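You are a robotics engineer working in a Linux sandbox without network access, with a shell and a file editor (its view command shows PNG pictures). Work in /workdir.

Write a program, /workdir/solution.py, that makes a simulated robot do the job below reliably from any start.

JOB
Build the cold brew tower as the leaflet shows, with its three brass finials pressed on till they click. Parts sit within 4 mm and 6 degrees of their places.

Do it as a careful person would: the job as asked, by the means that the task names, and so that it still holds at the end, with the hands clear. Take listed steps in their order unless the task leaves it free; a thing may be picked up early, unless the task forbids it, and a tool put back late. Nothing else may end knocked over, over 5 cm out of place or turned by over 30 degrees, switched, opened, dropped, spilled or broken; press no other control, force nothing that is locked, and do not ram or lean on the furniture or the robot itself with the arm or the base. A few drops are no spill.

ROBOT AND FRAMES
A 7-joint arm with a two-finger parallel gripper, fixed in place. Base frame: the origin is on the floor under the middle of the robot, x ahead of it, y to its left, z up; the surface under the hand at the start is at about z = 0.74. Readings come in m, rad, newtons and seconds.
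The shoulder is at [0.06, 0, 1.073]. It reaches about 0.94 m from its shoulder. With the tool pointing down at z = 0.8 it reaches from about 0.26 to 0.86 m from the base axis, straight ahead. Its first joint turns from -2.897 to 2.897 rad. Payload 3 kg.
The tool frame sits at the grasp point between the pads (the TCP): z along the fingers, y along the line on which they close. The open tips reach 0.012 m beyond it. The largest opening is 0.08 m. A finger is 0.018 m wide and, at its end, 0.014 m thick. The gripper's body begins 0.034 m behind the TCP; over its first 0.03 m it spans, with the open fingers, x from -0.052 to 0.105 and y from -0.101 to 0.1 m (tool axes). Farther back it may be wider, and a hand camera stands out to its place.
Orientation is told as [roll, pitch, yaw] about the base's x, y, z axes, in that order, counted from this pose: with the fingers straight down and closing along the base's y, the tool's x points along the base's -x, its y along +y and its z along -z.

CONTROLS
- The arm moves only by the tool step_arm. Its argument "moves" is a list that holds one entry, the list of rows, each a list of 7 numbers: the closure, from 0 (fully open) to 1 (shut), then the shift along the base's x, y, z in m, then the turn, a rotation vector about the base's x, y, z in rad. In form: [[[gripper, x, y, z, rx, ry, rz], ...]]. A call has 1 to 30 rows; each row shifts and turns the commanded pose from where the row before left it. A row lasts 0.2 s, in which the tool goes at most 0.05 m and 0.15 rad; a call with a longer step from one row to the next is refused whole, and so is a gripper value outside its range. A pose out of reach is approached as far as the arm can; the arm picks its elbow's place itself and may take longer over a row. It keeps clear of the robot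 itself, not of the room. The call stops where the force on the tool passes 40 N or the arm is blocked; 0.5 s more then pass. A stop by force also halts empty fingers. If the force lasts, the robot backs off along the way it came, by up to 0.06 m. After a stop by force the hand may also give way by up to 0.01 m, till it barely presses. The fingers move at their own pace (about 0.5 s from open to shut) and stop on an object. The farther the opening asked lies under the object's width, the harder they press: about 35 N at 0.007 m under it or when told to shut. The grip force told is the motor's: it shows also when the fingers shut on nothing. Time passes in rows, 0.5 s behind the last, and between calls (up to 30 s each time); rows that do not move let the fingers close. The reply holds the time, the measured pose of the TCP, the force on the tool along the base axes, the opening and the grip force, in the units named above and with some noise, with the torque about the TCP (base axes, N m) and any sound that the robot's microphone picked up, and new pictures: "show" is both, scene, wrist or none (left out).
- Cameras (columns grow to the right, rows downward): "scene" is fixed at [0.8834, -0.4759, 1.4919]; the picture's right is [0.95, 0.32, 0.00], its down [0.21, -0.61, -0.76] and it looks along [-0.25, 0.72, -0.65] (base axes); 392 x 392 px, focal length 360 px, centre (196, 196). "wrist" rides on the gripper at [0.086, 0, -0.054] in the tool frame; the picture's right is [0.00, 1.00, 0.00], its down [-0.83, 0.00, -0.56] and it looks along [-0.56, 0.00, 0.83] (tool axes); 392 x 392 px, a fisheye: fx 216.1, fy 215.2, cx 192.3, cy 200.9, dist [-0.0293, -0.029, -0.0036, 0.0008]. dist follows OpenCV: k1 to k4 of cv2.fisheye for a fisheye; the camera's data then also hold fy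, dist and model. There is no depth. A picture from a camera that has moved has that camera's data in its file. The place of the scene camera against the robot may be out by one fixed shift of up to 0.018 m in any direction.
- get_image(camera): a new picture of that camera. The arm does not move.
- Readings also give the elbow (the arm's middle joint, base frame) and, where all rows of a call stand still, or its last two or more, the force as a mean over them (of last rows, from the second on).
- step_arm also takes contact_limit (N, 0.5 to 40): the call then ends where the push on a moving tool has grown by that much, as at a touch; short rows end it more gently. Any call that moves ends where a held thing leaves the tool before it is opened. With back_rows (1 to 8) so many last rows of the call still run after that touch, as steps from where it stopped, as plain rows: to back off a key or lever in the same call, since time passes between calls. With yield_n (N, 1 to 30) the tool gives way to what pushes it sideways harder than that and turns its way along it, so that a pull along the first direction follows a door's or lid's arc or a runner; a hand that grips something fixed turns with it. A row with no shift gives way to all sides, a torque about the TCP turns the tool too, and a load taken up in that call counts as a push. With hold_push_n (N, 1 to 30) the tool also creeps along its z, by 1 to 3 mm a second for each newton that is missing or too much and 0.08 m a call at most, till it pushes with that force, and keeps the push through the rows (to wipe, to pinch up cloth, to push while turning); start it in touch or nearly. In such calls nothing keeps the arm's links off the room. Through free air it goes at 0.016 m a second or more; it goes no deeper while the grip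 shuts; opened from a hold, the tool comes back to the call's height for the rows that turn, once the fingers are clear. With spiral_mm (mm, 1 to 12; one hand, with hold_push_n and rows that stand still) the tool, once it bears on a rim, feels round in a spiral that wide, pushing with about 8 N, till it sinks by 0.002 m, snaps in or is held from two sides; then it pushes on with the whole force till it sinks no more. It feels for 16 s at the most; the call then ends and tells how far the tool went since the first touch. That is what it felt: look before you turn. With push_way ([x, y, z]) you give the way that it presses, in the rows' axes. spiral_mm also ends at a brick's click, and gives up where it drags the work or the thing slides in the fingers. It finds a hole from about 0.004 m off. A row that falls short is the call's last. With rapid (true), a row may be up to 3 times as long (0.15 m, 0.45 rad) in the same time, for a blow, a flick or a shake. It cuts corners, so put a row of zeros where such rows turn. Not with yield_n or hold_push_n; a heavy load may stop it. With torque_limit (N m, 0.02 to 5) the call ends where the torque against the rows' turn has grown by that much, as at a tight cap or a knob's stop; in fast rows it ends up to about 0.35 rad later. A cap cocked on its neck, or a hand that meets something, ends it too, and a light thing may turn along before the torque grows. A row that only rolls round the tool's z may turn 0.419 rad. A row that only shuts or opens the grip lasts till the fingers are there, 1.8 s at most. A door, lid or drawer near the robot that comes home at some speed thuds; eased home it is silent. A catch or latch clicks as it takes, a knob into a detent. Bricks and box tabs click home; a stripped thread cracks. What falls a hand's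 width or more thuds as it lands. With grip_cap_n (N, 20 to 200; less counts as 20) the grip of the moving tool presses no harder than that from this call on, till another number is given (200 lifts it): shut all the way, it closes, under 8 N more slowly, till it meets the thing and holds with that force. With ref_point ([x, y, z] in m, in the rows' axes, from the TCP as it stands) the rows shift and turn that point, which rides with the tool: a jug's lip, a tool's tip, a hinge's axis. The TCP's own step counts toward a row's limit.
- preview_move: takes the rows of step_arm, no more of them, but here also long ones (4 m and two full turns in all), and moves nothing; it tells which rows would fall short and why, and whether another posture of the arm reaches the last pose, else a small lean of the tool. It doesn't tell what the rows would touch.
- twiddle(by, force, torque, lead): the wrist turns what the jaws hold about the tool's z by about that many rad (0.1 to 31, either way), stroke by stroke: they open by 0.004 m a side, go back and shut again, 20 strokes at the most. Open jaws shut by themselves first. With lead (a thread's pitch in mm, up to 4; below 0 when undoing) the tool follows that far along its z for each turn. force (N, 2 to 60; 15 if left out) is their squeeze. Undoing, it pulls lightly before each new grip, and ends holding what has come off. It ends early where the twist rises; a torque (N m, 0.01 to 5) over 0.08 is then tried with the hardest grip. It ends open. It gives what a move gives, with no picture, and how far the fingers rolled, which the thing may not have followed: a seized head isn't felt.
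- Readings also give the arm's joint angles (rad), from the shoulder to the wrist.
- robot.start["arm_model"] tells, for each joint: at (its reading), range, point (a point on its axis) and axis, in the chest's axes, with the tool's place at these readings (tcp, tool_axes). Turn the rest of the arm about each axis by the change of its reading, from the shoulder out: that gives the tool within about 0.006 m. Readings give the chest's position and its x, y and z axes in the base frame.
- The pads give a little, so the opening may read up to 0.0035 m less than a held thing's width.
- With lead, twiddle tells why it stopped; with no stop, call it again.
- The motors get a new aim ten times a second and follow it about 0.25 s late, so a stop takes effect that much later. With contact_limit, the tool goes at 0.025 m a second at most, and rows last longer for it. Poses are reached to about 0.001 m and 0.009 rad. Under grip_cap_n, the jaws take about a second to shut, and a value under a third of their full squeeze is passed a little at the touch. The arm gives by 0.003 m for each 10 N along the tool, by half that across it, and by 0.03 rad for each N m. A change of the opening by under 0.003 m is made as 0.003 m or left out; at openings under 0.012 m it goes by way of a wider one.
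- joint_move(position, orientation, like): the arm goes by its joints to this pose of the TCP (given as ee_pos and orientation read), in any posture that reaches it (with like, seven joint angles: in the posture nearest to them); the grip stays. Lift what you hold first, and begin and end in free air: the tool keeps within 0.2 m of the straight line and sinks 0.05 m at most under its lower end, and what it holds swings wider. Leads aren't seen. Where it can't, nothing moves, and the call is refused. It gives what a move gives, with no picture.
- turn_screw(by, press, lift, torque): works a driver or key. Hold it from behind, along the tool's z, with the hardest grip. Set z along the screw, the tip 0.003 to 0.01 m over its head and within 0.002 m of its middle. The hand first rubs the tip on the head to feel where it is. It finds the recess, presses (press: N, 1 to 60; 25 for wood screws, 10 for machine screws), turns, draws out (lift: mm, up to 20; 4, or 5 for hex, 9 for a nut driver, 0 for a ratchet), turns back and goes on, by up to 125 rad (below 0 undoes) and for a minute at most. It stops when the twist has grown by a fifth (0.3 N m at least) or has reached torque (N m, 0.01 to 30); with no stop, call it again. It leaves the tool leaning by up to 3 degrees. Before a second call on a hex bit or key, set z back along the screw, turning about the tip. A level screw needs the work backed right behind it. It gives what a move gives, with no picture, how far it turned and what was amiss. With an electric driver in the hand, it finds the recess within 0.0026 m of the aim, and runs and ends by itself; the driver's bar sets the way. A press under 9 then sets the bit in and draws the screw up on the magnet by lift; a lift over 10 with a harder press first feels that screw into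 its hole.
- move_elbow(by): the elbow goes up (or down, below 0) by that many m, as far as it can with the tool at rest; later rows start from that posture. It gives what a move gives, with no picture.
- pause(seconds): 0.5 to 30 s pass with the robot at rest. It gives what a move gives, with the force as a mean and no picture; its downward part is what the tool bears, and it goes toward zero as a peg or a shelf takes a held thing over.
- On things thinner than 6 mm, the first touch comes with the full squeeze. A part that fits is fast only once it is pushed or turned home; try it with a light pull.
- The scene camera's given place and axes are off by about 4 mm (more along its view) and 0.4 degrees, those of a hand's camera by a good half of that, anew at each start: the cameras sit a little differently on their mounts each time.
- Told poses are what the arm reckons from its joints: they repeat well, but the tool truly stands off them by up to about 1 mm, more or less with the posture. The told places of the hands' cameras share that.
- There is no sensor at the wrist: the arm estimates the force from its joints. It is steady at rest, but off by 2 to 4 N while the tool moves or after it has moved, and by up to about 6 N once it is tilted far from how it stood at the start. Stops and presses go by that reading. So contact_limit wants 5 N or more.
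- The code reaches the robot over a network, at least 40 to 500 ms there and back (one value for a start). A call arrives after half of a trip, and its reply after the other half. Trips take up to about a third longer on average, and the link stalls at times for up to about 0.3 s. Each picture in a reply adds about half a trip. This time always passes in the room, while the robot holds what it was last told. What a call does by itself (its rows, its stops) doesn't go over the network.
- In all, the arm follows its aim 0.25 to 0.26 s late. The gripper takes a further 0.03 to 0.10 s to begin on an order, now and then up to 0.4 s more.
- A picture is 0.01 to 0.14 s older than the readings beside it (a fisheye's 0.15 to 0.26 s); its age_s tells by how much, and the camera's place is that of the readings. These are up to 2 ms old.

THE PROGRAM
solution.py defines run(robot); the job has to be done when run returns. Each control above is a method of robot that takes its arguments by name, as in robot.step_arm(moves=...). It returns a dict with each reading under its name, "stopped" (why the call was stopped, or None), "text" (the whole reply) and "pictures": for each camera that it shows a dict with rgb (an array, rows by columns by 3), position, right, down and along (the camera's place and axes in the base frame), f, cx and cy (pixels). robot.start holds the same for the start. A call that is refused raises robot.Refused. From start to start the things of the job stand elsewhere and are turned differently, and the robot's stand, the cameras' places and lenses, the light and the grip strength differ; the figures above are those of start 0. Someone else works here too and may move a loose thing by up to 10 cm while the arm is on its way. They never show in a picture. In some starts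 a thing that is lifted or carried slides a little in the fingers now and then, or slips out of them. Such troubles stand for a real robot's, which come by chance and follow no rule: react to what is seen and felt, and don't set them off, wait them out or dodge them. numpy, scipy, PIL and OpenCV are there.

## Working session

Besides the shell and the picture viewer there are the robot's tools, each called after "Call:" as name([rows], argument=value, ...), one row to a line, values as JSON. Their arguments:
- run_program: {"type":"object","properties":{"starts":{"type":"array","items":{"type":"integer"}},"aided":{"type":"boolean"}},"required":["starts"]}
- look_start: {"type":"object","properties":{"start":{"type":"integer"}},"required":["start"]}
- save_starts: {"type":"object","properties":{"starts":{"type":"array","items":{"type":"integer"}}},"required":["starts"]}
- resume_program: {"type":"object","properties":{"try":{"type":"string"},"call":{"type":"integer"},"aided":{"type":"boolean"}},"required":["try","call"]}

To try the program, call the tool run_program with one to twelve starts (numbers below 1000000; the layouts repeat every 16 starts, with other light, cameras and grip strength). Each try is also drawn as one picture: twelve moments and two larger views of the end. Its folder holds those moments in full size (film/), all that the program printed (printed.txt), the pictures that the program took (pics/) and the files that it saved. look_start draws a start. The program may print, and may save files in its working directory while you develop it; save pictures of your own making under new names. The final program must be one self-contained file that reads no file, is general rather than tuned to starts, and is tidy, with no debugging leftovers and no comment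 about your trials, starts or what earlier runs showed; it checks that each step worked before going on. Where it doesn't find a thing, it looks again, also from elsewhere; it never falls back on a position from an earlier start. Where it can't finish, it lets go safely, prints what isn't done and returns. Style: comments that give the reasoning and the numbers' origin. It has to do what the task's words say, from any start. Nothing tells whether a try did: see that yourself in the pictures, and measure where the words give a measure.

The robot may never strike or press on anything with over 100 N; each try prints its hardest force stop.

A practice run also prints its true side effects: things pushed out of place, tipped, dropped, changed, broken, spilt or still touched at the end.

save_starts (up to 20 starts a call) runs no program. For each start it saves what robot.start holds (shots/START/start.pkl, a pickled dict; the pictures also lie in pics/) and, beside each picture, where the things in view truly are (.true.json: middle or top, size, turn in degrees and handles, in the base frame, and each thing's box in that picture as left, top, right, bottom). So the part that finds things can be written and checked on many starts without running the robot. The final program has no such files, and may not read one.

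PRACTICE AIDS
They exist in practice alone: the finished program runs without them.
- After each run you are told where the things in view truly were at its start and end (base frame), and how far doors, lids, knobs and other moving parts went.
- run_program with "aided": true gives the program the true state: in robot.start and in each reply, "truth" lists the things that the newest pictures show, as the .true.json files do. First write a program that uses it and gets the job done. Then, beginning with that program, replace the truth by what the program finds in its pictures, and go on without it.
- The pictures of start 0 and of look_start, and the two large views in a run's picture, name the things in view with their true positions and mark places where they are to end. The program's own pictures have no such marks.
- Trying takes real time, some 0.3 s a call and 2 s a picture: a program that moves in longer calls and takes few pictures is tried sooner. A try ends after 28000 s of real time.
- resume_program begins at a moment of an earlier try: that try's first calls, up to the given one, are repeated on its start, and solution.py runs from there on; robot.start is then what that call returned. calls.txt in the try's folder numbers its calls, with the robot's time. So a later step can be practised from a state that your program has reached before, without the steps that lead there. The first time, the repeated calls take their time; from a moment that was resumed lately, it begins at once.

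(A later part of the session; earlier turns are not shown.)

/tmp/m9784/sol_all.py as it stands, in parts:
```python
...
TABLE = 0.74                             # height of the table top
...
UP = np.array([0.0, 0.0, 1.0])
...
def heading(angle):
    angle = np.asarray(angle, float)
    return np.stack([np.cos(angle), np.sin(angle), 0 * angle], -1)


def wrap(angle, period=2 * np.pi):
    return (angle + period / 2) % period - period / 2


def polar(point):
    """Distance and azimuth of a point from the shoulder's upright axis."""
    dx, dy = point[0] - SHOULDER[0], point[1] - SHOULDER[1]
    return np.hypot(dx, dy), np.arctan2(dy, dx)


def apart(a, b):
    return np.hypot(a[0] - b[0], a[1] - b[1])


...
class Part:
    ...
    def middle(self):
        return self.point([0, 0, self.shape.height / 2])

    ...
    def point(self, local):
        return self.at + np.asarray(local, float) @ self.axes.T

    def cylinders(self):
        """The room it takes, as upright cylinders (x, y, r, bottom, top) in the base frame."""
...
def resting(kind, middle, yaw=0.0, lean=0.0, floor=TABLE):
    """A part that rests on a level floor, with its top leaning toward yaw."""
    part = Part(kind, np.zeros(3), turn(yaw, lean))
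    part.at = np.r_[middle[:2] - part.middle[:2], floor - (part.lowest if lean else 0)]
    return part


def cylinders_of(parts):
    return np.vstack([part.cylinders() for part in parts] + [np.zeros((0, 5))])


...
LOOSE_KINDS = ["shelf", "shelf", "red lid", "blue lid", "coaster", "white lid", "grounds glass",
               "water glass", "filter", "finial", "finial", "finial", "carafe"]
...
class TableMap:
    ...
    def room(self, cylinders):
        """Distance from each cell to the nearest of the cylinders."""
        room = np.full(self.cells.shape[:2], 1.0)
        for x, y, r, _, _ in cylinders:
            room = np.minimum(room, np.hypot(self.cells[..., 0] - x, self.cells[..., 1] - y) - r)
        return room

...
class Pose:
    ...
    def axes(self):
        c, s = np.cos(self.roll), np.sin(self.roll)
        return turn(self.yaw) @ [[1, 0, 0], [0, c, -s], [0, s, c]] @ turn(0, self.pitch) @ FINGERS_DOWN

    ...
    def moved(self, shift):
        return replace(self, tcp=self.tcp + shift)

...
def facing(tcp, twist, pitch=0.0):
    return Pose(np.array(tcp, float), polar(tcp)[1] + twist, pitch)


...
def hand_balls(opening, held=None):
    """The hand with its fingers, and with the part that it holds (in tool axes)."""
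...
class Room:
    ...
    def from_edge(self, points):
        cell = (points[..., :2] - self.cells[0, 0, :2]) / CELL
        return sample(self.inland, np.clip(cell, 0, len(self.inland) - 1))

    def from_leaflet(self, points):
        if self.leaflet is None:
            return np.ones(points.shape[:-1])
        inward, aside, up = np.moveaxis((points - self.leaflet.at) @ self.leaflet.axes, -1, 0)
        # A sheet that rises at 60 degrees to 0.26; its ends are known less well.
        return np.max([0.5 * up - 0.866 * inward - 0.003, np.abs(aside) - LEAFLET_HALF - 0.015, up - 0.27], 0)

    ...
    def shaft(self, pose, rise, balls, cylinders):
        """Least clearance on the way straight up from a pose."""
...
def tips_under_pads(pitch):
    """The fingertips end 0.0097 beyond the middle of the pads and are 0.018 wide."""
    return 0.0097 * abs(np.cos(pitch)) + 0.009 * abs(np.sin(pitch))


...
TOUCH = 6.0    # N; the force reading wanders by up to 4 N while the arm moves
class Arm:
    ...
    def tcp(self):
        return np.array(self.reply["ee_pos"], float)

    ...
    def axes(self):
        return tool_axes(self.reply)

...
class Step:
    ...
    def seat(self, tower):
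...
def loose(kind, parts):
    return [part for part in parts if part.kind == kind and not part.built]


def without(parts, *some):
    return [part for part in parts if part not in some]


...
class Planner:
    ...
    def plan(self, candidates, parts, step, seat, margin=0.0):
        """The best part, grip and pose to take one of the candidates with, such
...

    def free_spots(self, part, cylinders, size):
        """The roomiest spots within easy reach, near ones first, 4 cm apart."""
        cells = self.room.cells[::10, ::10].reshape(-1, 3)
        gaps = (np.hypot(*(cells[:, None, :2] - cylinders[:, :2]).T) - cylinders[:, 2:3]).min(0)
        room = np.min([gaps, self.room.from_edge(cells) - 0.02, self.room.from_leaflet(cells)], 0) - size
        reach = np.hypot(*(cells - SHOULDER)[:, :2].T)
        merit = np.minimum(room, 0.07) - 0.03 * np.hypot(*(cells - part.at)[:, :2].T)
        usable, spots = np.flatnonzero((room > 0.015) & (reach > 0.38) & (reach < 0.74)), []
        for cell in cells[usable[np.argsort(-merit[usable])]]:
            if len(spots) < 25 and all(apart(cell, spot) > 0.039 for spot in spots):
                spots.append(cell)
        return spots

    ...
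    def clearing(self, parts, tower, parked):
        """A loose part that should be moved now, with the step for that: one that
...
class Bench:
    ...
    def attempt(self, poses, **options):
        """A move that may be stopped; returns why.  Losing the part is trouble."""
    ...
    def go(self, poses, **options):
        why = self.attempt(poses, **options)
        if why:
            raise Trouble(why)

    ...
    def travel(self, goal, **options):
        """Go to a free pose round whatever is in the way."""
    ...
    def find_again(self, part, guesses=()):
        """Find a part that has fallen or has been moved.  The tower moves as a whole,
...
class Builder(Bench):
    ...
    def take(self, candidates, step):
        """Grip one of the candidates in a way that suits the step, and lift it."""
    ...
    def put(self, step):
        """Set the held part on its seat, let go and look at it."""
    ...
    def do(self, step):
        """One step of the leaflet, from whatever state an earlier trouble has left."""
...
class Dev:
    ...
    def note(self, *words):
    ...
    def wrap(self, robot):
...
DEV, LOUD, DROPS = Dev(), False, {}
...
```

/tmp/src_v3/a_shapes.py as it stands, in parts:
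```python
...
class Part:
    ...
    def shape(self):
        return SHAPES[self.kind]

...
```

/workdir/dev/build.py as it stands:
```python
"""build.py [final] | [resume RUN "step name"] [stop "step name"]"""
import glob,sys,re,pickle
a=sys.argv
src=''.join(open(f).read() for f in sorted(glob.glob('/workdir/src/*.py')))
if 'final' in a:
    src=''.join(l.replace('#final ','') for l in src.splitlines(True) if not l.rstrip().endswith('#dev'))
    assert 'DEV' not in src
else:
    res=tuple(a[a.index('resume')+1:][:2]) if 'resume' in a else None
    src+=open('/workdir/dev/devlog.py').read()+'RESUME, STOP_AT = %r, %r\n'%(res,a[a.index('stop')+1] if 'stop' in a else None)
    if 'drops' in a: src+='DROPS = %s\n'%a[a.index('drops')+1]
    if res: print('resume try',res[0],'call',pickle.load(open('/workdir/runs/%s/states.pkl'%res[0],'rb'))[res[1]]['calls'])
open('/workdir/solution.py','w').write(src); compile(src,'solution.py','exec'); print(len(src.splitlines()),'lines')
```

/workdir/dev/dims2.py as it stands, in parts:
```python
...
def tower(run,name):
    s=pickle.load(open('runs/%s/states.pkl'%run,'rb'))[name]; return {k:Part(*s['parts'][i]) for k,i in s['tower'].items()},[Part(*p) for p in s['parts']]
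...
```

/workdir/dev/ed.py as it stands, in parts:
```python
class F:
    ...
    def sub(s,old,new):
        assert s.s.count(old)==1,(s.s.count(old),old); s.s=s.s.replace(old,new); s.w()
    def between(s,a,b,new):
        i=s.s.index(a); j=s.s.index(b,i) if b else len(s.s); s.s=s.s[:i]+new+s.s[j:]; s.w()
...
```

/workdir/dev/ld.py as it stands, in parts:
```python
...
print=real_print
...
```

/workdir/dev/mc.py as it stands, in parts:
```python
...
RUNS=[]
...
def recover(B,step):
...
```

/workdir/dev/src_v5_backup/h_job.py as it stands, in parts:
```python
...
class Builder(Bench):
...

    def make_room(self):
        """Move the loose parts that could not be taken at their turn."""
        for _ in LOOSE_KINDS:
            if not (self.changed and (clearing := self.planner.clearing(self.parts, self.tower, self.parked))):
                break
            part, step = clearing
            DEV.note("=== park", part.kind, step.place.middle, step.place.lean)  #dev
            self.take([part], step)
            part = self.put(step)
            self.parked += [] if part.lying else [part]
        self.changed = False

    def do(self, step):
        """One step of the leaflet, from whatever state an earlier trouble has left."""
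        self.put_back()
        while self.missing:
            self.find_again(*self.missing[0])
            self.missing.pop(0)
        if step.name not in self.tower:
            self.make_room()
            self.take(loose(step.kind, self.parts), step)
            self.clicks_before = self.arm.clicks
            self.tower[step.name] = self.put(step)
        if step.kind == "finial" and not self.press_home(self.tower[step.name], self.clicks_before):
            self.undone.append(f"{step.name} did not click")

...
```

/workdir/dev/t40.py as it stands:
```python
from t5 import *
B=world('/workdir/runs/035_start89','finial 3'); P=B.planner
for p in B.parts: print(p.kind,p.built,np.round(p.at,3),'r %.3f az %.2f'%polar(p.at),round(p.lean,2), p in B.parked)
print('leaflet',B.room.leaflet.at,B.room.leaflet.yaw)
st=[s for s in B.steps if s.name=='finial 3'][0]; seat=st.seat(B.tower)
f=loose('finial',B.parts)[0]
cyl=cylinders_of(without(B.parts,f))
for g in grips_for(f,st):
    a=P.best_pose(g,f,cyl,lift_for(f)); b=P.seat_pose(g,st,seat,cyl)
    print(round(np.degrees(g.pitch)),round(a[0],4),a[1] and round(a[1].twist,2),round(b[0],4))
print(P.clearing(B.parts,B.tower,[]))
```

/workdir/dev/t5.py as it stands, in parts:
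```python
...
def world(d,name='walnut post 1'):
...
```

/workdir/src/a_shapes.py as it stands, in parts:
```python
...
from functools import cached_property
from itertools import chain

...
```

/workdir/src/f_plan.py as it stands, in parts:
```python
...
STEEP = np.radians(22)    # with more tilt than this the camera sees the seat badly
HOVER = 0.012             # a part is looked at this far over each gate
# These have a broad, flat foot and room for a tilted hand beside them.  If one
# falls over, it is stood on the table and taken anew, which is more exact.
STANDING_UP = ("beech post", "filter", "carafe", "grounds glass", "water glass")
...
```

```bash
cd /workdir && cat src/b_view.py
```

```text
# --------------------------------------------------------------------------
# Pictures, and fitting the outline of a part to their edges.
# --------------------------------------------------------------------------

FINGERS_DOWN = np.diag([-1.0, 1.0, -1.0])    # tool axes at orientation [0, 0, 0]


def tool_axes(reply):
    return Rotation.from_euler("xyz", reply["orientation"]).as_matrix() @ FINGERS_DOWN


def box_corners(x, y, z):
    return np.array([[a, b, c] for a in x for b in y for c in z])


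class View:
    """A picture with its camera.  mount corrects the told camera: a shift and a
    turn in the camera's own axes, and a relative change of the focal length."""

    def __init__(self, reply, camera, mount):
        self.picture = picture = reply["pictures"][camera]
        left, _, right = np.linalg.svd([picture["right"], picture["down"], picture["along"]])
        self.told_axes = left @ right
        self.rgb = np.asarray(picture["rgb"], np.float32)
        smooth = cv2.GaussianBlur(self.rgb, (0, 0), 1.0)
        self.slopes = [cv2.Sobel(smooth, cv2.CV_32F, dx, 1 - dx, ksize=1) for dx in (1, 0)]
        self.remount(mount)
        rows, columns = np.indices(self.rgb.shape[:2])
        self.free = np.ones(rows.shape, np.uint8)
        self.free[:3] = self.free[-3:] = self.free[:, :3] = self.free[:, -3:] = 0
        if camera == "wrist":
            self.mask_hand(reply, columns - picture["cx"], rows - picture["cy"])

    def remount(self, mount):
        self.eye = self.picture["position"] + mount[:3] @ self.told_axes
        self.axes = Rotation.from_rotvec(mount[3:6]).as_matrix() @ self.told_axes
        self.focal = (1 + mount[6]) * np.array([self.picture["f"], self.picture.get("fy", self.picture["f"])])

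    def mask_hand(self, reply, du, dv):
        """Blank the lens's black rim, the gripper's body and the two fingers."""
        self.free[(np.hypot(du, dv) > 210) | (dv > 144 - 0.0022 * du ** 2)] = 0
        inner = reply["opening"] / 2
        for side in (-1, 1):
            pad = box_corners((-0.011, 0.011), (inner, inner + 0.018), (-0.010, 0.014))
            root = box_corners((-0.013, 0.013), (inner + 0.002, inner + 0.034), (-0.036,))
            corners = np.vstack([pad, root]) * [1, side, 1] @ tool_axes(reply).T + reply["ee_pos"]
            cv2.fillConvexPoly(self.free, cv2.convexHull(self.project(corners).round().astype(np.int32)), 0)

    def project(self, points):
        local = (points - self.eye) @ self.axes.T
        off = np.hypot(local[..., 0], local[..., 1]) + 1e-12
        angle = np.minimum(np.arctan2(off, local[..., 2]), 1.5)
        if self.picture.get("model") == "fisheye":
            radius = angle * np.polyval([*self.picture["dist"][::-1], 1], angle ** 2)
        else:
            radius = np.tan(angle)
        centre = [self.picture["cx"], self.picture["cy"]]
        return centre + self.focal * local[..., :2] * (radius / off)[..., None]

    def shows(self, uv):
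        return sample(self.free, uv, cv2.INTER_NEAREST) > 0

    def evidence(self, uv, normal):
        """Near 1 where the colour steps across the outline; near 0 on grain, which
        makes steps of under 4 levels, and on edges that run another way."""
        right, down = (sample(slope, uv) for slope in self.slopes)
        across = ((right * normal[..., :1] + down * normal[..., 1:]) ** 2).sum(-1)
        along = (right ** 2 + down ** 2).sum(-1) - across
        return across / (across + 4 * along + 4.0 ** 2)

    def edge_near(self, uv, normal, reach):
        """Offset along each normal to the best colour step, and its strength."""
        steps = np.arange(-reach - 1, reach + 1.01, 0.5)
        line = uv[:, None] + steps[:, None] * normal[:, None]
        tangent = normal[:, None, ::-1] * [1, -1]
        profile = np.mean([sample(self.rgb, line + k * tangent) for k in (-2, -1, 0, 1, 2)], 0)
        slope = np.linalg.norm(profile[:, 2:] - profile[:, :-2], axis=2)
        before, here, after = slope[:, :-2], slope[:, 1:-1], slope[:, 2:]
        peaks = here * (here >= before) * (here >= after)
        best = np.arange(len(uv)), (peaks * np.exp(-0.5 * (steps[2:-2] / reach) ** 2)).argmax(1)
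        bend = np.minimum(before - 2 * here + after, -1e-6)[best]
        refine = np.clip(0.25 * (before - after)[best] / bend, -0.5, 0.5)
        return steps[2:-2][best[1]] + refine, peaks[best]


def sample(image, uv, how=cv2.INTER_LINEAR):
    """The image's values at pixel positions given as one or two axes of points."""
    grid = np.asarray(uv, np.float32)
    values = cv2.remap(image, grid if grid.ndim == 3 else grid[None], None, how)
    return values if grid.ndim == 3 else values[0]


def hidden(points, eye, cylinders):
    """Which points lie behind one of the upright cylinders, seen from eye."""
    x, y, r, bottom, top = cylinders.T[:, :, None]
    way = eye - points
    # The stretch of each sight line that runs at the cylinder's height, kept
    # 0.3 mm inside it so that a cylinder does not hide its own outline.
    rise = np.where(np.abs(way[:, 2]) < 1e-6, 1e-6, way[:, 2])
    ends = (np.stack([bottom + 3e-4, top - 3e-4]) - points[:, 2]) / rise
    first, last = np.maximum(ends.min(0), 0), np.minimum(ends.max(0), 1)
    dx, dy = points[:, 0] - x, points[:, 1] - y
    nearest = np.clip(-(dx * way[:, 0] + dy * way[:, 1]) / (way[:, 0] ** 2 + way[:, 1] ** 2 + 1e-12), first, last)
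    return ((first < last) & (np.hypot(dx + nearest * way[:, 0], dy + nearest * way[:, 1]) < r - 3e-4)).any(0)


def visible_outline(view, part, others):
    """Outline points of the part that the view shows, in the part's frame, and
    their normals in the picture."""
    eye = (view.eye - part.at) @ part.axes
    points, tangents = part.looks.outline(eye)
    uv = view.project(part.point(points))
    along = view.project(part.point(points + 1e-4 * tangents)) - uv
    normals = along[:, ::-1] * [1, -1] / (np.linalg.norm(along, axis=1, keepdims=True) + 1e-12)
    seen = view.shows(uv)
    seen &= ~hidden(part.point(points), view.eye, cylinders_of(o for o in others if not o.looks.clear))
    if not part.looks.clear:
        seen &= ~hidden(points, eye, np.array(part.shape.solid, float))
    return points[seen], normals[seen]


def nudged(part, change, frame, pivot):
    """The part shifted and turned about pivot; change is told in frame's axes."""
    rotation = Rotation.from_rotvec(frame @ change[3:6]).as_matrix()
    return replace(part, at=pivot + rotation @ (part.at - pivot) + frame @ change[:3], axes=rotation @ part.axes)


def fit_edges(views, others, apply, start, spread, reaches):
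    """Robust Gauss-Newton fit of an outline to the edges of some views.

    apply(values) gives the part for the unknowns; spread is how far each may
    be from zero.  Returns the values and the share of the outline that lies
    on an edge."""
    values, free = np.array(start, float), np.flatnonzero(spread)
    support = 0.0
    for reach in reaches:
        part, found = apply(values), []
        for view in views:
            points, normals = visible_outline(view, part, others)
            if len(points):
                uv = view.project(part.point(points))
                offset, strength = view.edge_near(uv, normals, reach)
                found.append((view, points, normals, uv + offset[:, None] * normals, strength))
        if sum(len(f[1]) for f in found) < 12:
            return values, 0.0

        def misses(trial):
            moved = apply(trial)
            return np.concatenate([((view.project(moved.point(points)) - edge) * normals).sum(1)
                                   for view, points, normals, edge, _ in found])

        strength = np.concatenate([f[4] for f in found])
        trust = strength ** 2 / (strength ** 2 + 6.0 ** 2)    # grain alone makes steps of about 3 levels
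        miss = misses(values)
        slopes = np.stack([(misses(values + 1e-5 * np.eye(len(values))[i]) - miss) / 1e-5 for i in free], 1)
        step = np.zeros(len(free))
        for _ in range(6):
            weight = trust / (1 + ((miss + slopes @ step) / (0.2 * reach)) ** 2)
            normal = slopes.T @ (slopes * weight[:, None]) + np.diag(spread[free] ** -2)
            step = -np.linalg.solve(normal, slopes.T @ (weight * miss) + values[free] / spread[free] ** 2)
        values[free] += step
        evidence = np.concatenate([view.evidence(edge, normals) for view, _, normals, edge, _ in found])
        support = np.mean((np.abs(miss + slopes @ step) < 0.8) * evidence)
    return values, support


def try_placings(views, part, others, search, frame=np.eye(3), pivot=None):
    """Try the part shifted and turned by all combinations of the values in search, a
    list of (index, values).  Returns the three best distinct ones with their merit,
    which is by how many outline points more than chance (one in five) lie on edges."""
    pivot = part.at if pivot is None else pivot
    cells = np.indices([len(values) for _, values in search]).reshape(len(search), -1).T
    grid, merit, best = np.zeros((len(cells), 6)), np.zeros(len(cells)), []
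    for column, (index, values) in enumerate(search):
        grid[:, index] = values[cells[:, column]]
    rotations = Rotation.from_rotvec(grid[:, 3:] @ frame.T).as_matrix().transpose(0, 2, 1)
    shifts = pivot + grid[:, None, :3] @ frame.T
    for view in views:
        points, normals = visible_outline(view, part, others)
        for some in np.array_split(np.arange(len(grid)), 1 + len(grid) // 2000) if len(points) else ():
            placed = (part.point(points) - pivot) @ rotations[some] + shifts[some]
            merit[some] += (view.evidence(view.project(placed), normals) - 0.2).sum(1)
    for _ in range(3):
        best.append((merit.max(), grid[merit.argmax()]))
        merit[np.abs(cells - cells[merit.argmax()]).max(1) <= 1] = -np.inf
    return best


def measure(views, part, others, spread, search=(), frame=np.eye(3), pivot=None):
    """Find the part near where it is believed to be.

    spread holds the likely errors of its shift and turn in frame's axes (0 for
    none).  Rings lie close together, so several placings from the search get a
    fit.  Returns the corrected part and the share of its outline that was found."""
    pivot = part.at if pivot is None else pivot
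    starts = [np.zeros(6)] + [change for _, change in (try_placings(views, part, others, search, frame, pivot) if search else ())]
    fits = [fit_edges(views, others, lambda v: nudged(part, v, frame, pivot), start, np.array(spread, float),
                      (3, 2, 2, 1.5, 1.5)) for start in starts]
    # A fit from the believed place wins a near tie.
    values, support = fits[np.argmax([fit[1] + 0.04 * (number == 0) for number, fit in enumerate(fits)])]
    return nudged(part, values, frame, pivot), support


def in_sight(view, part, others):
    """The share of the part's outline that the view should show."""
    whole = part.looks.outline((view.eye - part.at) @ part.axes)[0]
    return len(visible_outline(view, part, others)[0]) / len(whole)


def span(reach, step):
    return np.arange(-reach, reach + step / 2, step)


def calibrate(views, base, others, mount, doubt):
    """Fit the wrist camera's mount and the base's place to views of the base;
    mount is the best guess so far, and doubt scales how far it may be out.
    Returns the mount, the base and the share of its outline that was found."""
    base = resting("base", base.at, base.yaw)

    def apply(values):
        for view in views:
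            view.remount(mount + values[6:])
        return nudged(base, values, np.eye(3), base.at)

    # Each view is first matched on its own, as the mount may be off by 1 cm.
    marks = np.vstack([heading(THIRDS) * PITCH, heading(THIRDS + np.pi) * PITCH]) + 0.026 * UP
    search = [(0, span(0.016, 0.002)), (1, span(0.016, 0.002)), (5, span(0.08, 0.04))]
    pixels = []
    for view in views:
        found, _ = measure([view], base, others, (0.01, 0.01, 0.005, 0, 0, 0.1), search)
        pixels.append(view.project(found.point(marks)))
    # The camera sits some 3 mm and 0.3 degrees off its told place.
    spread = np.r_[0.01, 0.01, 1e-6, 1e-6, 1e-6, 0.1, doubt * np.array([0.003] * 3 + [0.005] * 3 + [0.002])]

    def misses(scaled):
        points = apply(scaled * spread).point(marks)
        return np.r_[np.ravel([view.project(points) - uv for view, uv in zip(views, pixels)]), 0.2 * scaled]

    start = least_squares(misses, np.zeros(13), loss="soft_l1", f_scale=0.5).x * spread
    values, support = fit_edges(views, others, apply, start, spread, (2, 2, 1.5, 1.5))
    return mount + values[6:], apply(values), support
```

```bash
cd /workdir && cp -r src dev/src_v6_backup && cd dev && cat ed.py && python3 - <<'EOF'
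from ed import F
f=F('f')
f.sub('''    def free_spots(self, part, cylinders, size):''','''    def ease(self, point, cylinders):
        """How easy it is to get at a point: tall things and a long reach hinder."""
        x, y, r, _, top = cylinders.T
        gaps = np.hypot(point[0] - x, point[1] - y) - r - 0.5 * (top - TABLE)
        return (min(gaps.min(), self.room.from_edge(point[None])[0] - 0.08, self.room.from_leaflet(point[None])[0] - 0.08, 0.06)
                - max(abs(polar(point)[0] - 0.55) - 0.15, 0))

    def shoving(self, part, parts):
        """For a part that no grip can take: the pose from which the shut fingertips
        push it to an easier place, and their stroke.  None if there is none."""
        others, own, balls = cylinders_of(without(parts, part)), part.cylinders(), hand_balls(0.0)
        level = others[(others[:, 3] < own[:, 4].max()) & (others[:, 4] > part.lowest + 0.002)]

        def gap(shift):
            return (np.hypot(*(own[:, None, :2] + shift[:2] - level[:, :2]).T).T - own[:, 2:3] - level[:, 2]).min(initial=0.004)

        shifts = [(way, length) for way in heading(np.arange(16) * np.pi / 8) for length in (0.04, 0.07, 0.1)
                  if self.ease(part.middle + length * way, others) > self.ease(part.middle, others) + 0.005
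                  and all(gap(along * way) > gap(0 * way) - 0.002 for along in np.arange(0.01, length + 0.02, 0.01))]
        for way, length in sorted(shifts, key=lambda shift: -self.ease(part.middle + shift[0] * shift[1], others)):
            along, aside = ((own[:, :2] - part.middle[:2]) @ [way[:2], [way[1], -way[0]]]).T
            rear = (own[:, 2] - along)[np.abs(aside) < own[:, 2] + 0.017].max() + 0.022    # the tips fit in a circle of 0.017
            for pitch, extra in ((0, 0), (0.3, 0), (-0.3, 0), (0.3, 0.015), (-0.3, 0.015), (0.6, 0.01), (-0.6, 0.01), (0.6, 0.03), (-0.6, 0.03)):
                for twist in sorted(np.arange(-4, 9) * np.pi / 8, key=abs):
                    pose = facing(np.r_[part.middle[:2], part.lowest + 0.003 + tips_under_pads(pitch)] - (rear + extra) * way, twist, pitch)
                    pose, stroke = pose.moved(-0.003 * pose.axes[:, 2]), (length + extra + 0.005) * way
                    if (self.room.shaft(pose, 0.09, balls, np.vstack([others, own])) > 0.002
                            and all(self.room.shaft(pose.moved(share * stroke), 0.09 * (share == 1), balls, others) > 0.002
                                    for share in np.linspace(1, 0, 8))):
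                        return pose, stroke
        return None

    def free_spots(self, part, cylinders, size):''')
EOF
cat > mc2.py <<'EOF'
"""mc2.py half n 'step;step' spread : as mc.py, with shoves"""
from mc import *
def recover2(B,step,p,rng):
    log=[]
    for k in range(4):
        ok,out=recover(B,step); log+=out
        if ok or p not in B.parts: return ok,log
        t=time.time(); s=B.planner.shoving(p,B.parts)
        if s is None: return False,log+['NOSHOVE %.0fs'%(time.time()-t)]
        pose,stroke=s; L=np.linalg.norm(stroke); log.append('shove %.2f p%.1f %.0fs'%(L,pose.pitch,time.time()-t))
        n=resting(p.kind,p.middle+stroke*(1-.008/L),p.yaw+rng.normal(0,.3),p.lean); p.at,p.axes=n.at,n.axes
    return False,log
def case2(d,name,i,spread):
    B=world(d,name); step=[s for s in B.steps if s.name==name][0]
    rng=np.random.default_rng([int(d.split('start')[1]),len(name),i,7]); base=B.tower['base']
    pl=B.planner.plan(loose(step.kind,B.parts),B.parts,step,step.seat(B.tower)); p=pl[0] if pl else loose(step.kind,B.parts)[0]
    while True:
        at=p.at+(base.at-p.at)*rng.uniform(0,.8)+heading(rng.uniform(0,7))*rng.uniform(*spread)
        n=resting(p.kind,at,rng.uniform(0,7),rng.choice(p.shape.lies) if p.shape.lies else 0)
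        a,b=n.cylinders(),cylinders_of(without(B.parts,p))
        gap=(np.hypot(a[:,None,0]-b[:,0],a[:,None,1]-b[:,1])-a[:,None,2]-b[:,2])[:,b[:,3]<TABLE+.05]
        if gap.min()>0 and B.room.from_edge(n.middle[None])[0]>.01 and B.room.from_leaflet(n.middle[None])[0]>.03: break
    p.at,p.axes,p.racked=n.at,n.axes,False
    return B,step,p,rng
if __name__=='__main__':
    half,n,names=int(sys.argv[1]),int(sys.argv[2]),sys.argv[3].split(';'); spread=eval(sys.argv[4]) if len(sys.argv)>4 else (.0,.08)
    for d in RUNS[half:16:2]:
        for name in names:
            for i in range(n):
                B,step,p,rng=case2(d,name,i,spread); t=time.time(); base=B.tower['base']
                desc='r %.2f dbase %.2f rel %.1f'%(polar(p.middle)[0],apart(p.middle,base.at),wrap(p.yaw-polar(p.middle)[1]))
                ok,out=recover2(B,step,p,rng)
                print('OK  ' if ok else 'FAIL',d[-11:],name,i,desc,'t %.0f'%(time.time()-t),out,flush=True)
EOF
cat >> t40.py <<'EOF'
t=time.time(); print(P.shoving(f,B.parts),time.time()-t)
EOF
OMP_NUM_THREADS=1 python3 t40.py | tail -2; cat ld.py | head -20
```

```text
class F:
    def __init__(s,name): s.p=name if '/' in name else __import__('glob').glob('/workdir/src/%s_*.py'%name)[0]; s.s=open(s.p).read()
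    def sub(s,old,new):
        assert s.s.count(old)==1,(s.s.count(old),old); s.s=s.s.replace(old,new); s.w()
    def between(s,a,b,new):
        i=s.s.index(a); j=s.s.index(b,i) if b else len(s.s); s.s=s.s[:i]+new+s.s[j:]; s.w()
    def w(s): open(s.p,'w').write(s.s)
None
(Pose(tcp=array([0.597, 0.176, 0.756]), yaw=np.float64(0.3166161690330657), pitch=0, roll=0.0), array([-0.045,  0.   ,  0.   ])) 0.04144001007080078
import sys,glob,json,os,pickle; sys.path.insert(0,'/workdir'); sys.path.insert(0,'/workdir/dev')
import numpy as np, cv2
from mont import mont
np.set_printoptions(suppress=True,precision=2,linewidth=170)
src=''.join(open(f).read() for f in sorted(glob.glob('/workdir/src/*.py')))
src+=open('/workdir/dev/devlog.py').read(); os.makedirs('/tmp/m%d'%os.getpid(),exist_ok=True); open('/tmp/m%d/sol_all.py'%os.getpid(),'w').write(src); sys.path.insert(0,'/tmp/m%d'%os.getpid())
from sol_all import *
import sol_all as S
print=real_print
CT=np.array([0.086,0,-0.054]); CA=np.array([[0,1,0],[-.8266,0,-.5628],[-.5628,0,.8266]])
def loadreply(path,opening=0.08):
    c=json.load(open(path.replace('.png','.json'))); c['rgb']=cv2.imread(path)[...,::-1].copy()
    cam='wrist' if 'wrist' in path else 'scene'
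    R=np.array([c['right'],c['down'],c['along']]).T@CA; u,_,vt=np.linalg.svd(R); R=u@vt
    return {'pictures':{cam:c},'ee_pos':np.array(c['position'])-R@CT,'orientation':Rotation.from_matrix(R@FINGERS_DOWN).as_euler('xyz'),'opening':opening}
def loadview(path,mount=np.zeros(7),opening=0.08):
    return View(loadreply(path,opening),'wrist' if 'wrist' in path else 'scene',mount)
def overlay(view,parts,others=(),scale=3,box=None,mask=False,gain=1.0):
    im=(view.rgb[...,::-1]*gain).clip(0,255)
    if mask: im=im*(0.6+0.4*view.free[...,None])
```

```bash
cd /workdir/dev && for h in 0 1; do OMP_NUM_THREADS=1 timeout 560 python3 mc2.py $h 2 'finial 3;carafe;water glass;filter;needle' > /tmp/mc$h.txt 2>&1 & done; wait; cat /tmp/mc?.txt | cut -c1-4 | sort | uniq -c; grep -h "FAIL\|shove\|Err" /tmp/mc?.txt | cut -c1-200
```

```text
     24 FAIL
    136 OK  
FAIL 029_start48 needle 1 r 0.65 dbase 0.10 rel 2.3 t 5 ['NOSHOVE 4s']
OK   029_start50 finial 3 0 r 0.64 dbase 0.12 rel -2.5 t 12 ['shove 0.06 p0.6 3s', 'shove 0.12 p0.6 3s', 'shove 0.12 p0.6 0s']
FAIL 029_start50 needle 1 r 0.73 dbase 0.19 rel -2.6 t 2 ['NOSHOVE 1s']
FAIL 029_start52 water glass 1 r 0.71 dbase 0.16 rel 0.5 t 6 ['shove 0.09 p0.6 2s', 'NOSHOVE 2s']
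FAIL 029_start54 water glass 0 r 0.60 dbase 0.12 rel 0.2 t 5 ['NOSHOVE 4s']
FAIL 029_start58 needle 0 r 0.77 dbase 0.22 rel -0.3 t 1 ['NOSHOVE 0s']
FAIL 029_start58 needle 1 r 0.69 dbase 0.14 rel 3.1 t 1 ['NOSHOVE 0s']
FAIL 032_start76 finial 3 0 r 0.66 dbase 0.12 rel 3.0 t 6 ['NOSHOVE 5s']
OK   032_start76 carafe 0 r 0.50 dbase 0.13 rel 3.0 t 16 ['shove 0.08 p-0.3 1s', 'carafe p90 L', 'carafe p-34']
FAIL 032_start76 filter 0 r 0.56 dbase 0.11 rel 3.0 t 10 ['NOSHOVE 4s']
OK   032_start76 filter 1 r 0.62 dbase 0.12 rel 0.6 t 16 ['shove 0.12 p0.6 3s', 'filter p-101 L', 'filter p-53']
FAIL 032_start76 needle 1 r 0.75 dbase 0.20 rel -0.7 t 6 ['shove 0.06 p0.6 2s', 'NOSHOVE 2s']
OK   032_start78 needle 1 r 0.67 dbase 0.13 rel -0.9 t 4 ['shove 0.12 p0.6 0s', 'needle p138 L']
FAIL 029_start49 finial 3 1 r 0.63 dbase 0.11 rel -2.3 t 6 ['NOSHOVE 5s']
OK   029_start49 filter 1 r 0.76 dbase 0.27 rel -1.0 t 11 ['shove 0.11 p-0.3 0s', 'filter p86']
OK   029_start51 finial 3 0 r 0.57 dbase 0.16 rel 2.7 t 4 ['shove 0.12 p0.6 2s']
FAIL 029_start51 finial 3 1 r 0.60 dbase 0.13 rel -0.4 t 6 ['NOSHOVE 5s']
FAIL 029_start51 filter 0 r 0.61 dbase 0.13 rel -3.0 t 10 ['shove 0.12 p0.6 1s', 'NOSHOVE 0s']
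FAIL 029_start51 needle 0 r 0.75 dbase 0.12 rel -0.4 t 2 ['NOSHOVE 1s']
FAIL 029_start51 needle 1 r 0.77 dbase 0.15 rel 2.3 t 1 ['NOSHOVE 0s']
FAIL 029_start53 finial 3 0 r 0.48 dbase 0.11 rel 3.1 t 5 ['NOSHOVE 4s']
FAIL 029_start53 finial 3 1 r 0.48 dbase 0.10 rel 0.1 t 5 ['NOSHOVE 4s']
FAIL 029_start53 needle 0 r 0.64 dbase 0.13 rel -1.0 t 6 ['shove 0.09 p0.6 3s', 'NOSHOVE 1s']
FAIL 029_start53 needle 1 r 0.70 dbase 0.16 rel 2.9 t 2 ['NOSHOVE 1s']
FAIL 029_start55 needle 0 r 0.65 dbase 0.10 rel -1.1 t 6 ['NOSHOVE 5s']
FAIL 029_start55 needle 1 r 0.72 dbase 0.17 rel -0.5 t 1 ['NOSHOVE 1s']
OK   029_start57 finial 3 0 r 0.60 dbase 0.14 rel 2.2 t 7 ['shove 0.11 p0.0 3s', 'shove 0.04 p0.0 0s']
OK   029_start57 finial 3 1 r 0.55 dbase 0.13 rel -1.1 t 3 ['shove 0.11 p0.0 0s']
FAIL 029_start57 carafe 0 r 0.67 dbase 0.12 rel 0.3 t 7 ['NOSHOVE 2s']
FAIL 029_start57 water glass 0 r 0.77 dbase 0.17 rel 2.8 t 2 ['NOSHOVE 1s']
FAIL 029_start57 filter 0 r 0.68 dbase 0.11 rel 0.3 t 8 ['NOSHOVE 3s']
FAIL 032_start75 needle 1 r 0.55 dbase 0.11 rel 0.2 t 7 ['NOSHOVE 6s']
OK   032_start77 carafe 1 r 0.49 dbase 0.13 rel 0.1 t 12 ['shove 0.08 p-0.3 1s', 'carafe p75']
OK   032_start77 filter 1 r 0.53 dbase 0.13 rel 0.5 t 13 ['shove 0.12 p-0.3 1s', 'filter p-71 L', 'filter p-53']
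OK   032_start79 needle 0 r 0.63 dbase 0.14 rel 2.7 t 4 ['shove 0.12 p0.6 0s']
```

```bash
cd /workdir/dev && python3 - <<'EOF'
from ed import F
f=F('f')
f.between('    def shoving(self, part, parts):','    def free_spots(','''    def shifts(self, part, cylinders):
        """Ways and lengths by which the part can slide to an easier place, best first."""
        own = part.cylinders()
        x, y, r, _, _ = cylinders[(cylinders[:, 3] < own[:, 4].max()) & (cylinders[:, 4] > part.lowest + 0.002)].T[:, :, None]

        def gap(shift):
            return (np.hypot(own[:, 0] + shift[0] - x, own[:, 1] + shift[1] - y) - own[:, 2] - r).min(initial=0.004)

        gains = [(self.ease(part.middle + length * way, cylinders) - self.ease(part.middle, cylinders), way, length)
                 for way in heading(np.arange(24) * np.pi / 12) for length in (0.03, 0.06, 0.1)
                 if all(gap(along * way) > gap(0 * way) - 0.002 for along in np.arange(0.01, length + 0.01, 0.01))]
        return [shift for gain, *shift in sorted(gains, key=lambda gain: -gain[0]) if gain > 0.004]

    def shoving(self, part, parts):
        """For a part that no grip can take: the pose from which the shut fingertips
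        push it to an easier place, and their stroke.  None if there is none."""
        others, own, balls = cylinders_of(without(parts, part)), part.cylinders(), hand_balls(0.0)
        for way, length in self.shifts(part, others):
            along, aside = ((own[:, :2] - part.middle[:2]) @ [way[:2], [way[1], -way[0]]]).T
            rear = (own[:, 2] - along)[np.abs(aside) < own[:, 2] + 0.009].max() + 0.009    # half a fingertip
            for pitch, twist in product((0, -0.35, 0.5, 0.8, 1.05), sorted(np.arange(-4, 9) * np.pi / 8, key=abs)):
                pose = facing(np.r_[part.middle[:2], part.lowest + 0.003 + tips_under_pads(pitch)] - rear * way, twist, pitch)
                pose = pose.moved(-0.003 * pose.axes[:, 2])
                end = pose.moved(length * way)
                # Fingers that hang far over the part would jam it against the table.
                if pitch * heading(pose.yaw) @ way > 0.55 or self.room.shaft(end, 0.06, balls, others) < 0.002:
                    continue
                for back in np.arange(0.006, 0.05, 0.006):
                    start = pose.moved(-back * way)
                    if self.room.shaft(start, 0.09, balls, own) > 0.003:
                        if all(self.room.shaft(start.moved(along * way), 0.09 * (along == 0), balls, others) > 0.002
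                               for along in np.arange(0, back + length, 0.01)):
                            return start, end
                        break
        return None

''')
a=F('a'); a.sub('from itertools import chain','from itertools import chain, product')
m=F('./mc2.py')
m.sub("pose,stroke=s; L=np.linalg.norm(stroke);","pose,end=s; stroke=end.tcp-pose.tcp; L=np.linalg.norm(stroke);")
m.sub("stroke*(1-.008/L)","stroke*(1-.015/L)")
m.sub("    for d in RUNS[half:16:2]:","    only=open('/tmp/only.txt').read() if len(sys.argv)>5 else None\n    for d in RUNS[half:16:2]:")
m.sub("                B,step,p,rng=case2","                if only and '%s %s %d'%(d[-11:],name,i) not in only: continue\n                B,step,p,rng=case2")
EOF
grep -h "FAIL\|shove" /tmp/mc?.txt > /tmp/only.txt
for h in 0 1; do OMP_NUM_THREADS=1 timeout 560 python3 mc2.py $h 2 'finial 3;carafe;water glass;filter;needle' '(0,.08)' 1 > /tmp/mc$h.txt 2>&1 & done; wait; cat /tmp/mc?.txt | cut -c1-4 | sort | uniq -c; grep -h "FAIL\|Err" /tmp/mc?.txt | cut -c1-200
```

```text
     15 FAIL
     20 OK  
FAIL 029_start48 needle 1 r 0.65 dbase 0.10 rel 2.3 t 6 ['NOSHOVE 5s']
FAIL 029_start50 needle 1 r 0.73 dbase 0.19 rel -2.6 t 4 ['NOSHOVE 2s']
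FAIL 029_start58 needle 0 r 0.77 dbase 0.22 rel -0.3 t 2 ['NOSHOVE 0s']
FAIL 032_start76 finial 3 0 r 0.66 dbase 0.12 rel 3.0 t 11 ['shove 0.07 p0.8 6s', 'NOSHOVE 2s']
FAIL 032_start76 filter 0 r 0.56 dbase 0.11 rel 3.0 t 12 ['NOSHOVE 6s']
FAIL 032_start76 needle 1 r 0.75 dbase 0.20 rel -0.7 t 7 ['shove 0.04 p0.8 2s', 'NOSHOVE 2s']
FAIL 029_start49 finial 3 1 r 0.63 dbase 0.11 rel -2.3 t 7 ['NOSHOVE 6s']
FAIL 029_start51 needle 0 r 0.75 dbase 0.12 rel -0.4 t 2 ['NOSHOVE 1s']
FAIL 029_start51 needle 1 r 0.77 dbase 0.15 rel 2.3 t 2 ['NOSHOVE 0s']
FAIL 029_start53 finial 3 0 r 0.48 dbase 0.11 rel 3.1 t 9 ['NOSHOVE 7s']
FAIL 029_start53 finial 3 1 r 0.48 dbase 0.10 rel 0.1 t 8 ['NOSHOVE 6s']
FAIL 029_start53 needle 1 r 0.70 dbase 0.16 rel 2.9 t 5 ['shove 0.04 p0.5 0s', 'shove 0.04 p0.5 0s', 'NOSHOVE 0s']
FAIL 029_start55 needle 0 r 0.65 dbase 0.10 rel -1.1 t 5 ['NOSHOVE 4s']
FAIL 029_start57 water glass 0 r 0.77 dbase 0.17 rel 2.8 t 3 ['NOSHOVE 2s']
FAIL 029_start57 filter 0 r 0.68 dbase 0.11 rel 0.3 t 10 ['NOSHOVE 4s']
```

```bash
cd /workdir/dev && python3 - <<'EOF'
from ed import F
f=F('f')
f.sub("self.room.shaft(end, 0.06, balls, others)","self.room.shaft(end, SHOVE_RISE, balls, others)")
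f.sub("self.room.shaft(start, 0.09, balls, own)","self.room.shaft(start, SHOVE_RISE, balls, own)")
f.sub("start.moved(along * way), 0.09 * (along == 0),","start.moved(along * way), SHOVE_RISE * (along == 0),")
f.sub("""HOVER = 0.012             # a part is looked at this far over each gate
""","""HOVER = 0.012             # a part is looked at this far over each gate
SHOVE_RISE = 0.08         # before and after a shove the fingertips stand over the tallest loose part
""")
f.sub("""        \"\"\"For a part that no grip can take: the pose from which the shut fingertips
        push it to an easier place, and their stroke.  None if there is none.\"\"\"""","""        \"\"\"For a part that no grip can take: the poses from which and to which the
        shut fingertips push it to an easier place.  None if there are none.\"\"\"""")
h=F('h')
h.between('    def make_room(self):','    def do(self, step):','''    def shove(self, part, start, end):
        """Push a part along the table.  It may turn or roll on, so it is sought anew."""
        DEV.note("  !! shove", part.kind, part.middle, start.tcp, end.tcp, start.twist, start.pitch)  #dev
        self.arm.closure = 1.0
        self.travel(start.moved(SHOVE_RISE * UP), rest=2)
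        self.way_out = start.tcp[2] + SHOVE_RISE
        self.go([start], step=0.005, contact_limit=TOUCH)
        self.attempt([end], step=0.005, contact_limit=TOUCH + 2)    # the part's own drag is under 2 N
        part.at = part.at + 0.8 * (self.arm.tcp - start.tcp) * [1, 1, 0]
        self.find_again(part)

    def make_room(self, step):
        """Move the loose parts that could not be taken at their turn; what cannot
        even be lifted is pushed, once its turn has come."""
        for _ in LOOSE_KINDS if self.changed else ():
            candidates = loose(step.kind, self.parts)
            if clearing := self.planner.clearing(self.parts, self.tower, self.parked):
                part, parking = clearing
                DEV.note("=== park", part.kind, parking.place.middle, parking.place.lean)  #dev
                self.take([part], parking)
                part = self.put(parking)
                self.parked += [] if part.lying else [part]
            elif self.planner.plan(candidates, self.parts, step, step.seat(self.tower)):
                break
            elif shoves := [(part, *poses) for part in candidates
                            if not part.racked and (poses := self.planner.shoving(part, self.parts))]:
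                self.shove(*shoves[0])
            else:
                break
        self.changed = False

''')
h.sub("            self.make_room()\n","            self.make_room(step)\n")
EOF
cd /workdir && grep -n "finial 3 (call" runs/035_start89/notes.txt && python3 dev/build.py resume 035_start89 "finial 3"
```

```text
397: 1191 === finial 3 (call 507)
resume try 035_start89 call 507
2393 lines
```

Call:
resume_program(try="035_start89", call=507)

```text
start 89: the program ran to its end; ended at 1200 s after 2 calls; force stops 0; side effects: none; picture: runs/036_start89/film.png
truly, at the start (base frame, m): round tower base middle [0.648, 0.294, 0.753], turned -46.0 degrees; long walnut post middle [0.503, 0.686, 0.829], turned -49.0 degrees; short beech post middle [0.482, 0.634, 0.825], turned -49.0 degrees; long walnut post middle [0.536, 0.649, 0.829], turned -49.0 degrees; short beech post middle [0.515, 0.597, 0.825], turned -49.0 degrees; long walnut post middle [0.569, 0.611, 0.829], turned -49.0 degrees; short beech post middle [0.548, 0.559, 0.825], turned -49.0 degrees; three-armed shelf middle [0.452, 0.424, 0.746], turned -29.0 degrees; three-armed shelf middle [0.326, 0.603, 0.746], turned 46.0 degrees; cork coaster middle [0.706, 0.105, 0.748], turned -52.0 degrees; straight glass carafe middle [0.804, 0.122, 0.776], turned 74.0 degrees; white drip lid middle [0.521, 0.185, 0.748], turned -110.0 degrees; short grounds glass middle [0.769, 0.012, 0.768], turned -68.0 degrees; stemmed steel filter middle [0.85, 0.225, 0.78], turned -71.0 degrees; red shower lid middle [0.81, -0.101, 0.748], turned -107.0 degrees; tall water glass middle [0.906, 0.001, 0.777], turned 18.0 degrees
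truly, at the end (base frame, m): round tower base middle [0.648, 0.294, 0.753], turned -46.0 degrees; long walnut post middle [0.582, 0.312, 0.831], turned -75.0 degrees; short beech post middle [0.664, 0.229, 0.959], turned -114.0 degrees; long walnut post middle [0.697, 0.342, 0.831], turned -104.0 degrees; short beech post middle [0.583, 0.312, 0.959], turned -71.0 degrees; long walnut post middle [0.664, 0.229, 0.831], turned -108.0 degrees; short beech post middle [0.697, 0.342, 0.959], turned -118.0 degrees; three-armed shelf middle [0.66, 0.306, 0.892], turned -45.0 degrees; three-armed shelf middle [0.632, 0.299, 1.004], turned 74.0 degrees; cork coaster middle [0.649, 0.295, 0.77], turned -5.0 degrees; straight glass carafe middle [0.648, 0.294, 0.81], turned 76.0 degrees; white drip lid middle [0.648, 0.294, 0.848], turned -80.0 degrees; short grounds glass middle [0.647, 0.294, 0.906], turned -42.0 degrees; stemmed steel filter middle [0.646, 0.294, 0.923], turned -80.0 degrees; red shower lid middle [0.647, 0.293, 0.936], turned -73.0 degrees; tall water glass middle [0.906, 0.001, 0.777], turned 18.0 degrees
finial 3: no room for a grip on the finial
finial 3: no room for a grip on the finial
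finial 3: no room for a grip on the finial
finial 3: no room for a grip on the finial
finial 3: no room for a grip on the finial
finial 3: no room for a grip on the finial
Not done: the finial 3 is not in place; still to be placed: finial 3, water glass, needle, blue lid
built 17 clicks 0
```

```bash
cd /workdir/dev && cat ../runs/036_start89/notes.txt | head; cat >> t40.py <<'EOF'
cyl=cylinders_of(without(B.parts,f))
print(P.ease(f.middle,cyl),len(P.shifts(f,cyl)),P.shifts(f,cyl)[:3], B.room.from_edge(f.middle[None]), f.racked, f.at, f.lean)
EOF
OMP_NUM_THREADS=1 python3 t40.py | tail -2
```

```text
    0 === finial 3 (call 507)
PRINT finial 3: no room for a grip on the finial
PRINT finial 3: no room for a grip on the finial
PRINT finial 3: no room for a grip on the finial
PRINT finial 3: no room for a grip on the finial
PRINT finial 3: no room for a grip on the finial
PRINT finial 3: no room for a grip on the finial
 1200   locate base          sup 0.61 d [ 0.3 -0.1  0.3] [-0.  0. -4.]
PRINT Not done: the finial 3 is not in place; still to be placed: finial 3, water glass, needle, blue lid
(Pose(tcp=array([0.541, 0.212, 0.756]), yaw=np.float64(0.3933199114098317), pitch=0, roll=0.0), Pose(tcp=array([0.597, 0.115, 0.756]), yaw=np.float64(0.3933199114098317), pitch=0, roll=0.0)) 0.06678438186645508
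-0.03496263979117857 26 [[array([ 0.5  , -0.866,  0.   ]), 0.1], [array([-0.866, -0.5  ,  0.   ]), 0.03], [array([-0.966, -0.259,  0.   ]), 0.03]] [0.107] False [0.553 0.184 0.75 ] 1.5707963267948966
```

```bash
cd /workdir && sed -i '/for p in b.parts: p.racked = bool/d' dev/devlog.py && python3 dev/build.py resume 035_start89 "finial 3"
```

```text
resume try 035_start89 call 507
2392 lines
```

Call:
resume_program(try="035_start89", call=507)

```text
start 89: the program ran to its end; ended at 1438 s after 103 calls; force stops 0; side effects: none; picture: runs/037_start89/film.png
truly, at the start (base frame, m): round tower base middle [0.648, 0.294, 0.753], turned -46.0 degrees; long walnut post middle [0.503, 0.686, 0.829], turned -49.0 degrees; short beech post middle [0.482, 0.634, 0.825], turned -49.0 degrees; long walnut post middle [0.536, 0.649, 0.829], turned -49.0 degrees; short beech post middle [0.515, 0.597, 0.825], turned -49.0 degrees; long walnut post middle [0.569, 0.611, 0.829], turned -49.0 degrees; short beech post middle [0.548, 0.559, 0.825], turned -49.0 degrees; three-armed shelf middle [0.452, 0.424, 0.746], turned -29.0 degrees; three-armed shelf middle [0.326, 0.603, 0.746], turned 46.0 degrees; cork coaster middle [0.706, 0.105, 0.748], turned -52.0 degrees; straight glass carafe middle [0.804, 0.122, 0.776], turned 74.0 degrees; white drip lid middle [0.521, 0.185, 0.748], turned -110.0 degrees; short grounds glass middle [0.769, 0.012, 0.768], turned -68.0 degrees; stemmed steel filter middle [0.85, 0.225, 0.78], turned -71.0 degrees; red shower lid middle [0.81, -0.101, 0.748], turned -107.0 degrees; tall water glass middle [0.906, 0.001, 0.777], turned 18.0 degrees
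truly, at the end (base frame, m): round tower base middle [0.648, 0.294, 0.753], turned -46.0 degrees; long walnut post middle [0.582, 0.312, 0.831], turned -75.0 degrees; short beech post middle [0.664, 0.229, 0.959], turned -114.0 degrees; long walnut post middle [0.697, 0.342, 0.831], turned -104.0 degrees; short beech post middle [0.583, 0.312, 0.959], turned -71.0 degrees; long walnut post middle [0.664, 0.229, 0.831], turned -108.0 degrees; short beech post middle [0.697, 0.342, 0.959], turned -118.0 degrees; three-armed shelf middle [0.66, 0.306, 0.892], turned -46.0 degrees; three-armed shelf middle [0.631, 0.299, 1.004], turned 74.0 degrees; cork coaster middle [0.649, 0.295, 0.77], turned -5.0 degrees; straight glass carafe middle [0.649, 0.294, 0.81], turned 76.0 degrees; white drip lid middle [0.648, 0.294, 0.848], turned -80.0 degrees; short grounds glass middle [0.647, 0.294, 0.906], turned -42.0 degrees; stemmed steel filter middle [0.646, 0.294, 0.923], turned -80.0 degrees; red shower lid middle [0.647, 0.293, 0.936], turned -73.0 degrees; tall water glass middle [0.648, 0.294, 1.027], turned 44.0 degrees
finial 3: no room for a grip on the finial
    0   !! shove finial [0.562 0.176 0.75 ] [0.541 0.212 0.756] [0.597 0.115 0.756] -0.0226 0
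 1254 SLID finial hand [ 1.852 -0.484  3.311] [-5, -5, 11, 12, 7]
 1261 SLID finial touch [ 0.112 -0.044 -0.773] [-6, 12, 13, 7, 4]
The tower is built.
built 21 clicks 1
```

```bash
cd /workdir && head -30 runs/037_start89/notes.txt | cut -c1-170; cd dev; cat > t41.py <<'EOF'
from mc import *
import matplotlib
EOF
python3 -c "import matplotlib; print(matplotlib.__version__)"
```

```text
    0 === finial 3 (call 507)
PRINT finial 3: no room for a grip on the finial
    0   !! shove finial [0.562 0.176 0.75 ] [0.541 0.212 0.756] [0.597 0.115 0.756] -0.0226 0
 1214   rated 17/0.63(0.602 0.091 0.750 y-1.26 l1.57) 14/0.58(0.603 0.091 0.750 y-1.14 l1.57) 12/0.54(0.603 0.092 0.750 y-1.05 l1.57) 10/0.00(0.606 0.099 0.750 y-0.69 l1.
 1214 again finial [0.602 0.091 0.75 ] lean 1.57 sup 0.63
 1220   rated 43/0.71(0.602 0.091 0.750 y-1.19 l1.57) 40/0.69(0.602 0.091 0.750 y-1.18 l1.57) 40/0.69(0.602 0.091 0.750 y-1.17 l1.57) 40/0.69(0.602 0.091 0.750 y-1.17 l1.
 1220 again close finial [0.602 0.091 0.75 ] lean 1.57 yaw -1.19 sup 0.71
 1220   locate finial        sup 0.66 d [-0.1  0.1  0. ] [0. 0. 6.]
 1220   locate finial        sup 0.74 d [-0.1 -0.1  0. ] [-0.  0.  8.]
 1220 plan finial r 0.55 twist -1.35 pitch -0.73 lower 0.00
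 1230   locate finial        sup 0.53 d [-0.1 -0.7 -0.1] [ 0. -0. -7.]
 1232   locate finial        sup 0.56 d [ 0.4  0.7 -0. ] [-0. -0. -5.]
 1236 gripped finial 0.0181 26.0 servo 0.6
 1236   ref    finial        sup 0.60 d [ 0.1 -0.1  0.1] [-0. -0. -0.]
 1254   hand   finial        sup 0.00 d [ 0.8 -0.5 -3.7] [ -0. -67.  -0.] pts [-5, -5, 11, 12, 7]
 1254 SLID finial hand [ 1.852 -0.484  3.311] [-5, -5, 11, 12, 7]
 1254   hover  shelf         sup 0.72 d [-0.3 -0.9 -0.4] [ 0.  0. -9.]
 1256 miss [-0.072  0.027 13.882] servo 0.6 0.1
 1260 down stopped in row 13: [0.039 0.395 0.794] [-2.1, -2.3, -0.4]
 1261   touch  finial        sup 0.00 d [-0.6 -0.   0.5] [ 0. 67.  0.] pts [-6, 12, 13, 7, 4]
 1261 SLID finial touch [ 0.112 -0.044 -0.773] [-6, 12, 13, 7, 4]
 1266   placed finial        sup 0.71 d [0.7 0.1 0.9] [ 0.  0. -0.]
 1266   free   finial        sup 0.71 d [0.1 0.2 1.3] [12.  1. -0.]
 1275   !! None {'heard': 'snap'} [ 0.35  0.21  0.2   1.88 -0.04  1.06  0.03] servo 1.1 0.3
 1275 pressed 15 [ 0.768  0.87  -4.3  ] [-2.2, 0.2, 15.1] 1
 1278 === water glass (call 540)
 1278 plan water glass r 0.85 twist 0.00 pitch -0.31 lower 0.00
 1287   locate water glass   sup 0.74 d [-0.7 -1.2  0.4] [0. 0. 0.]
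 1289   locate water glass   sup 0.74 d [-0.1  0.1  0.5] [0. 0. 0.]
 1294 gripped water glass 0.0578 26.3 servo 0.7Traceback (most recent call last):
  File "<string>", line 1, in <module>
    import matplotlib; print(matplotlib.__version__)
    ^^^^^^^^^^^^^^^^^
ModuleNotFoundError: No module named 'matplotlib'
```

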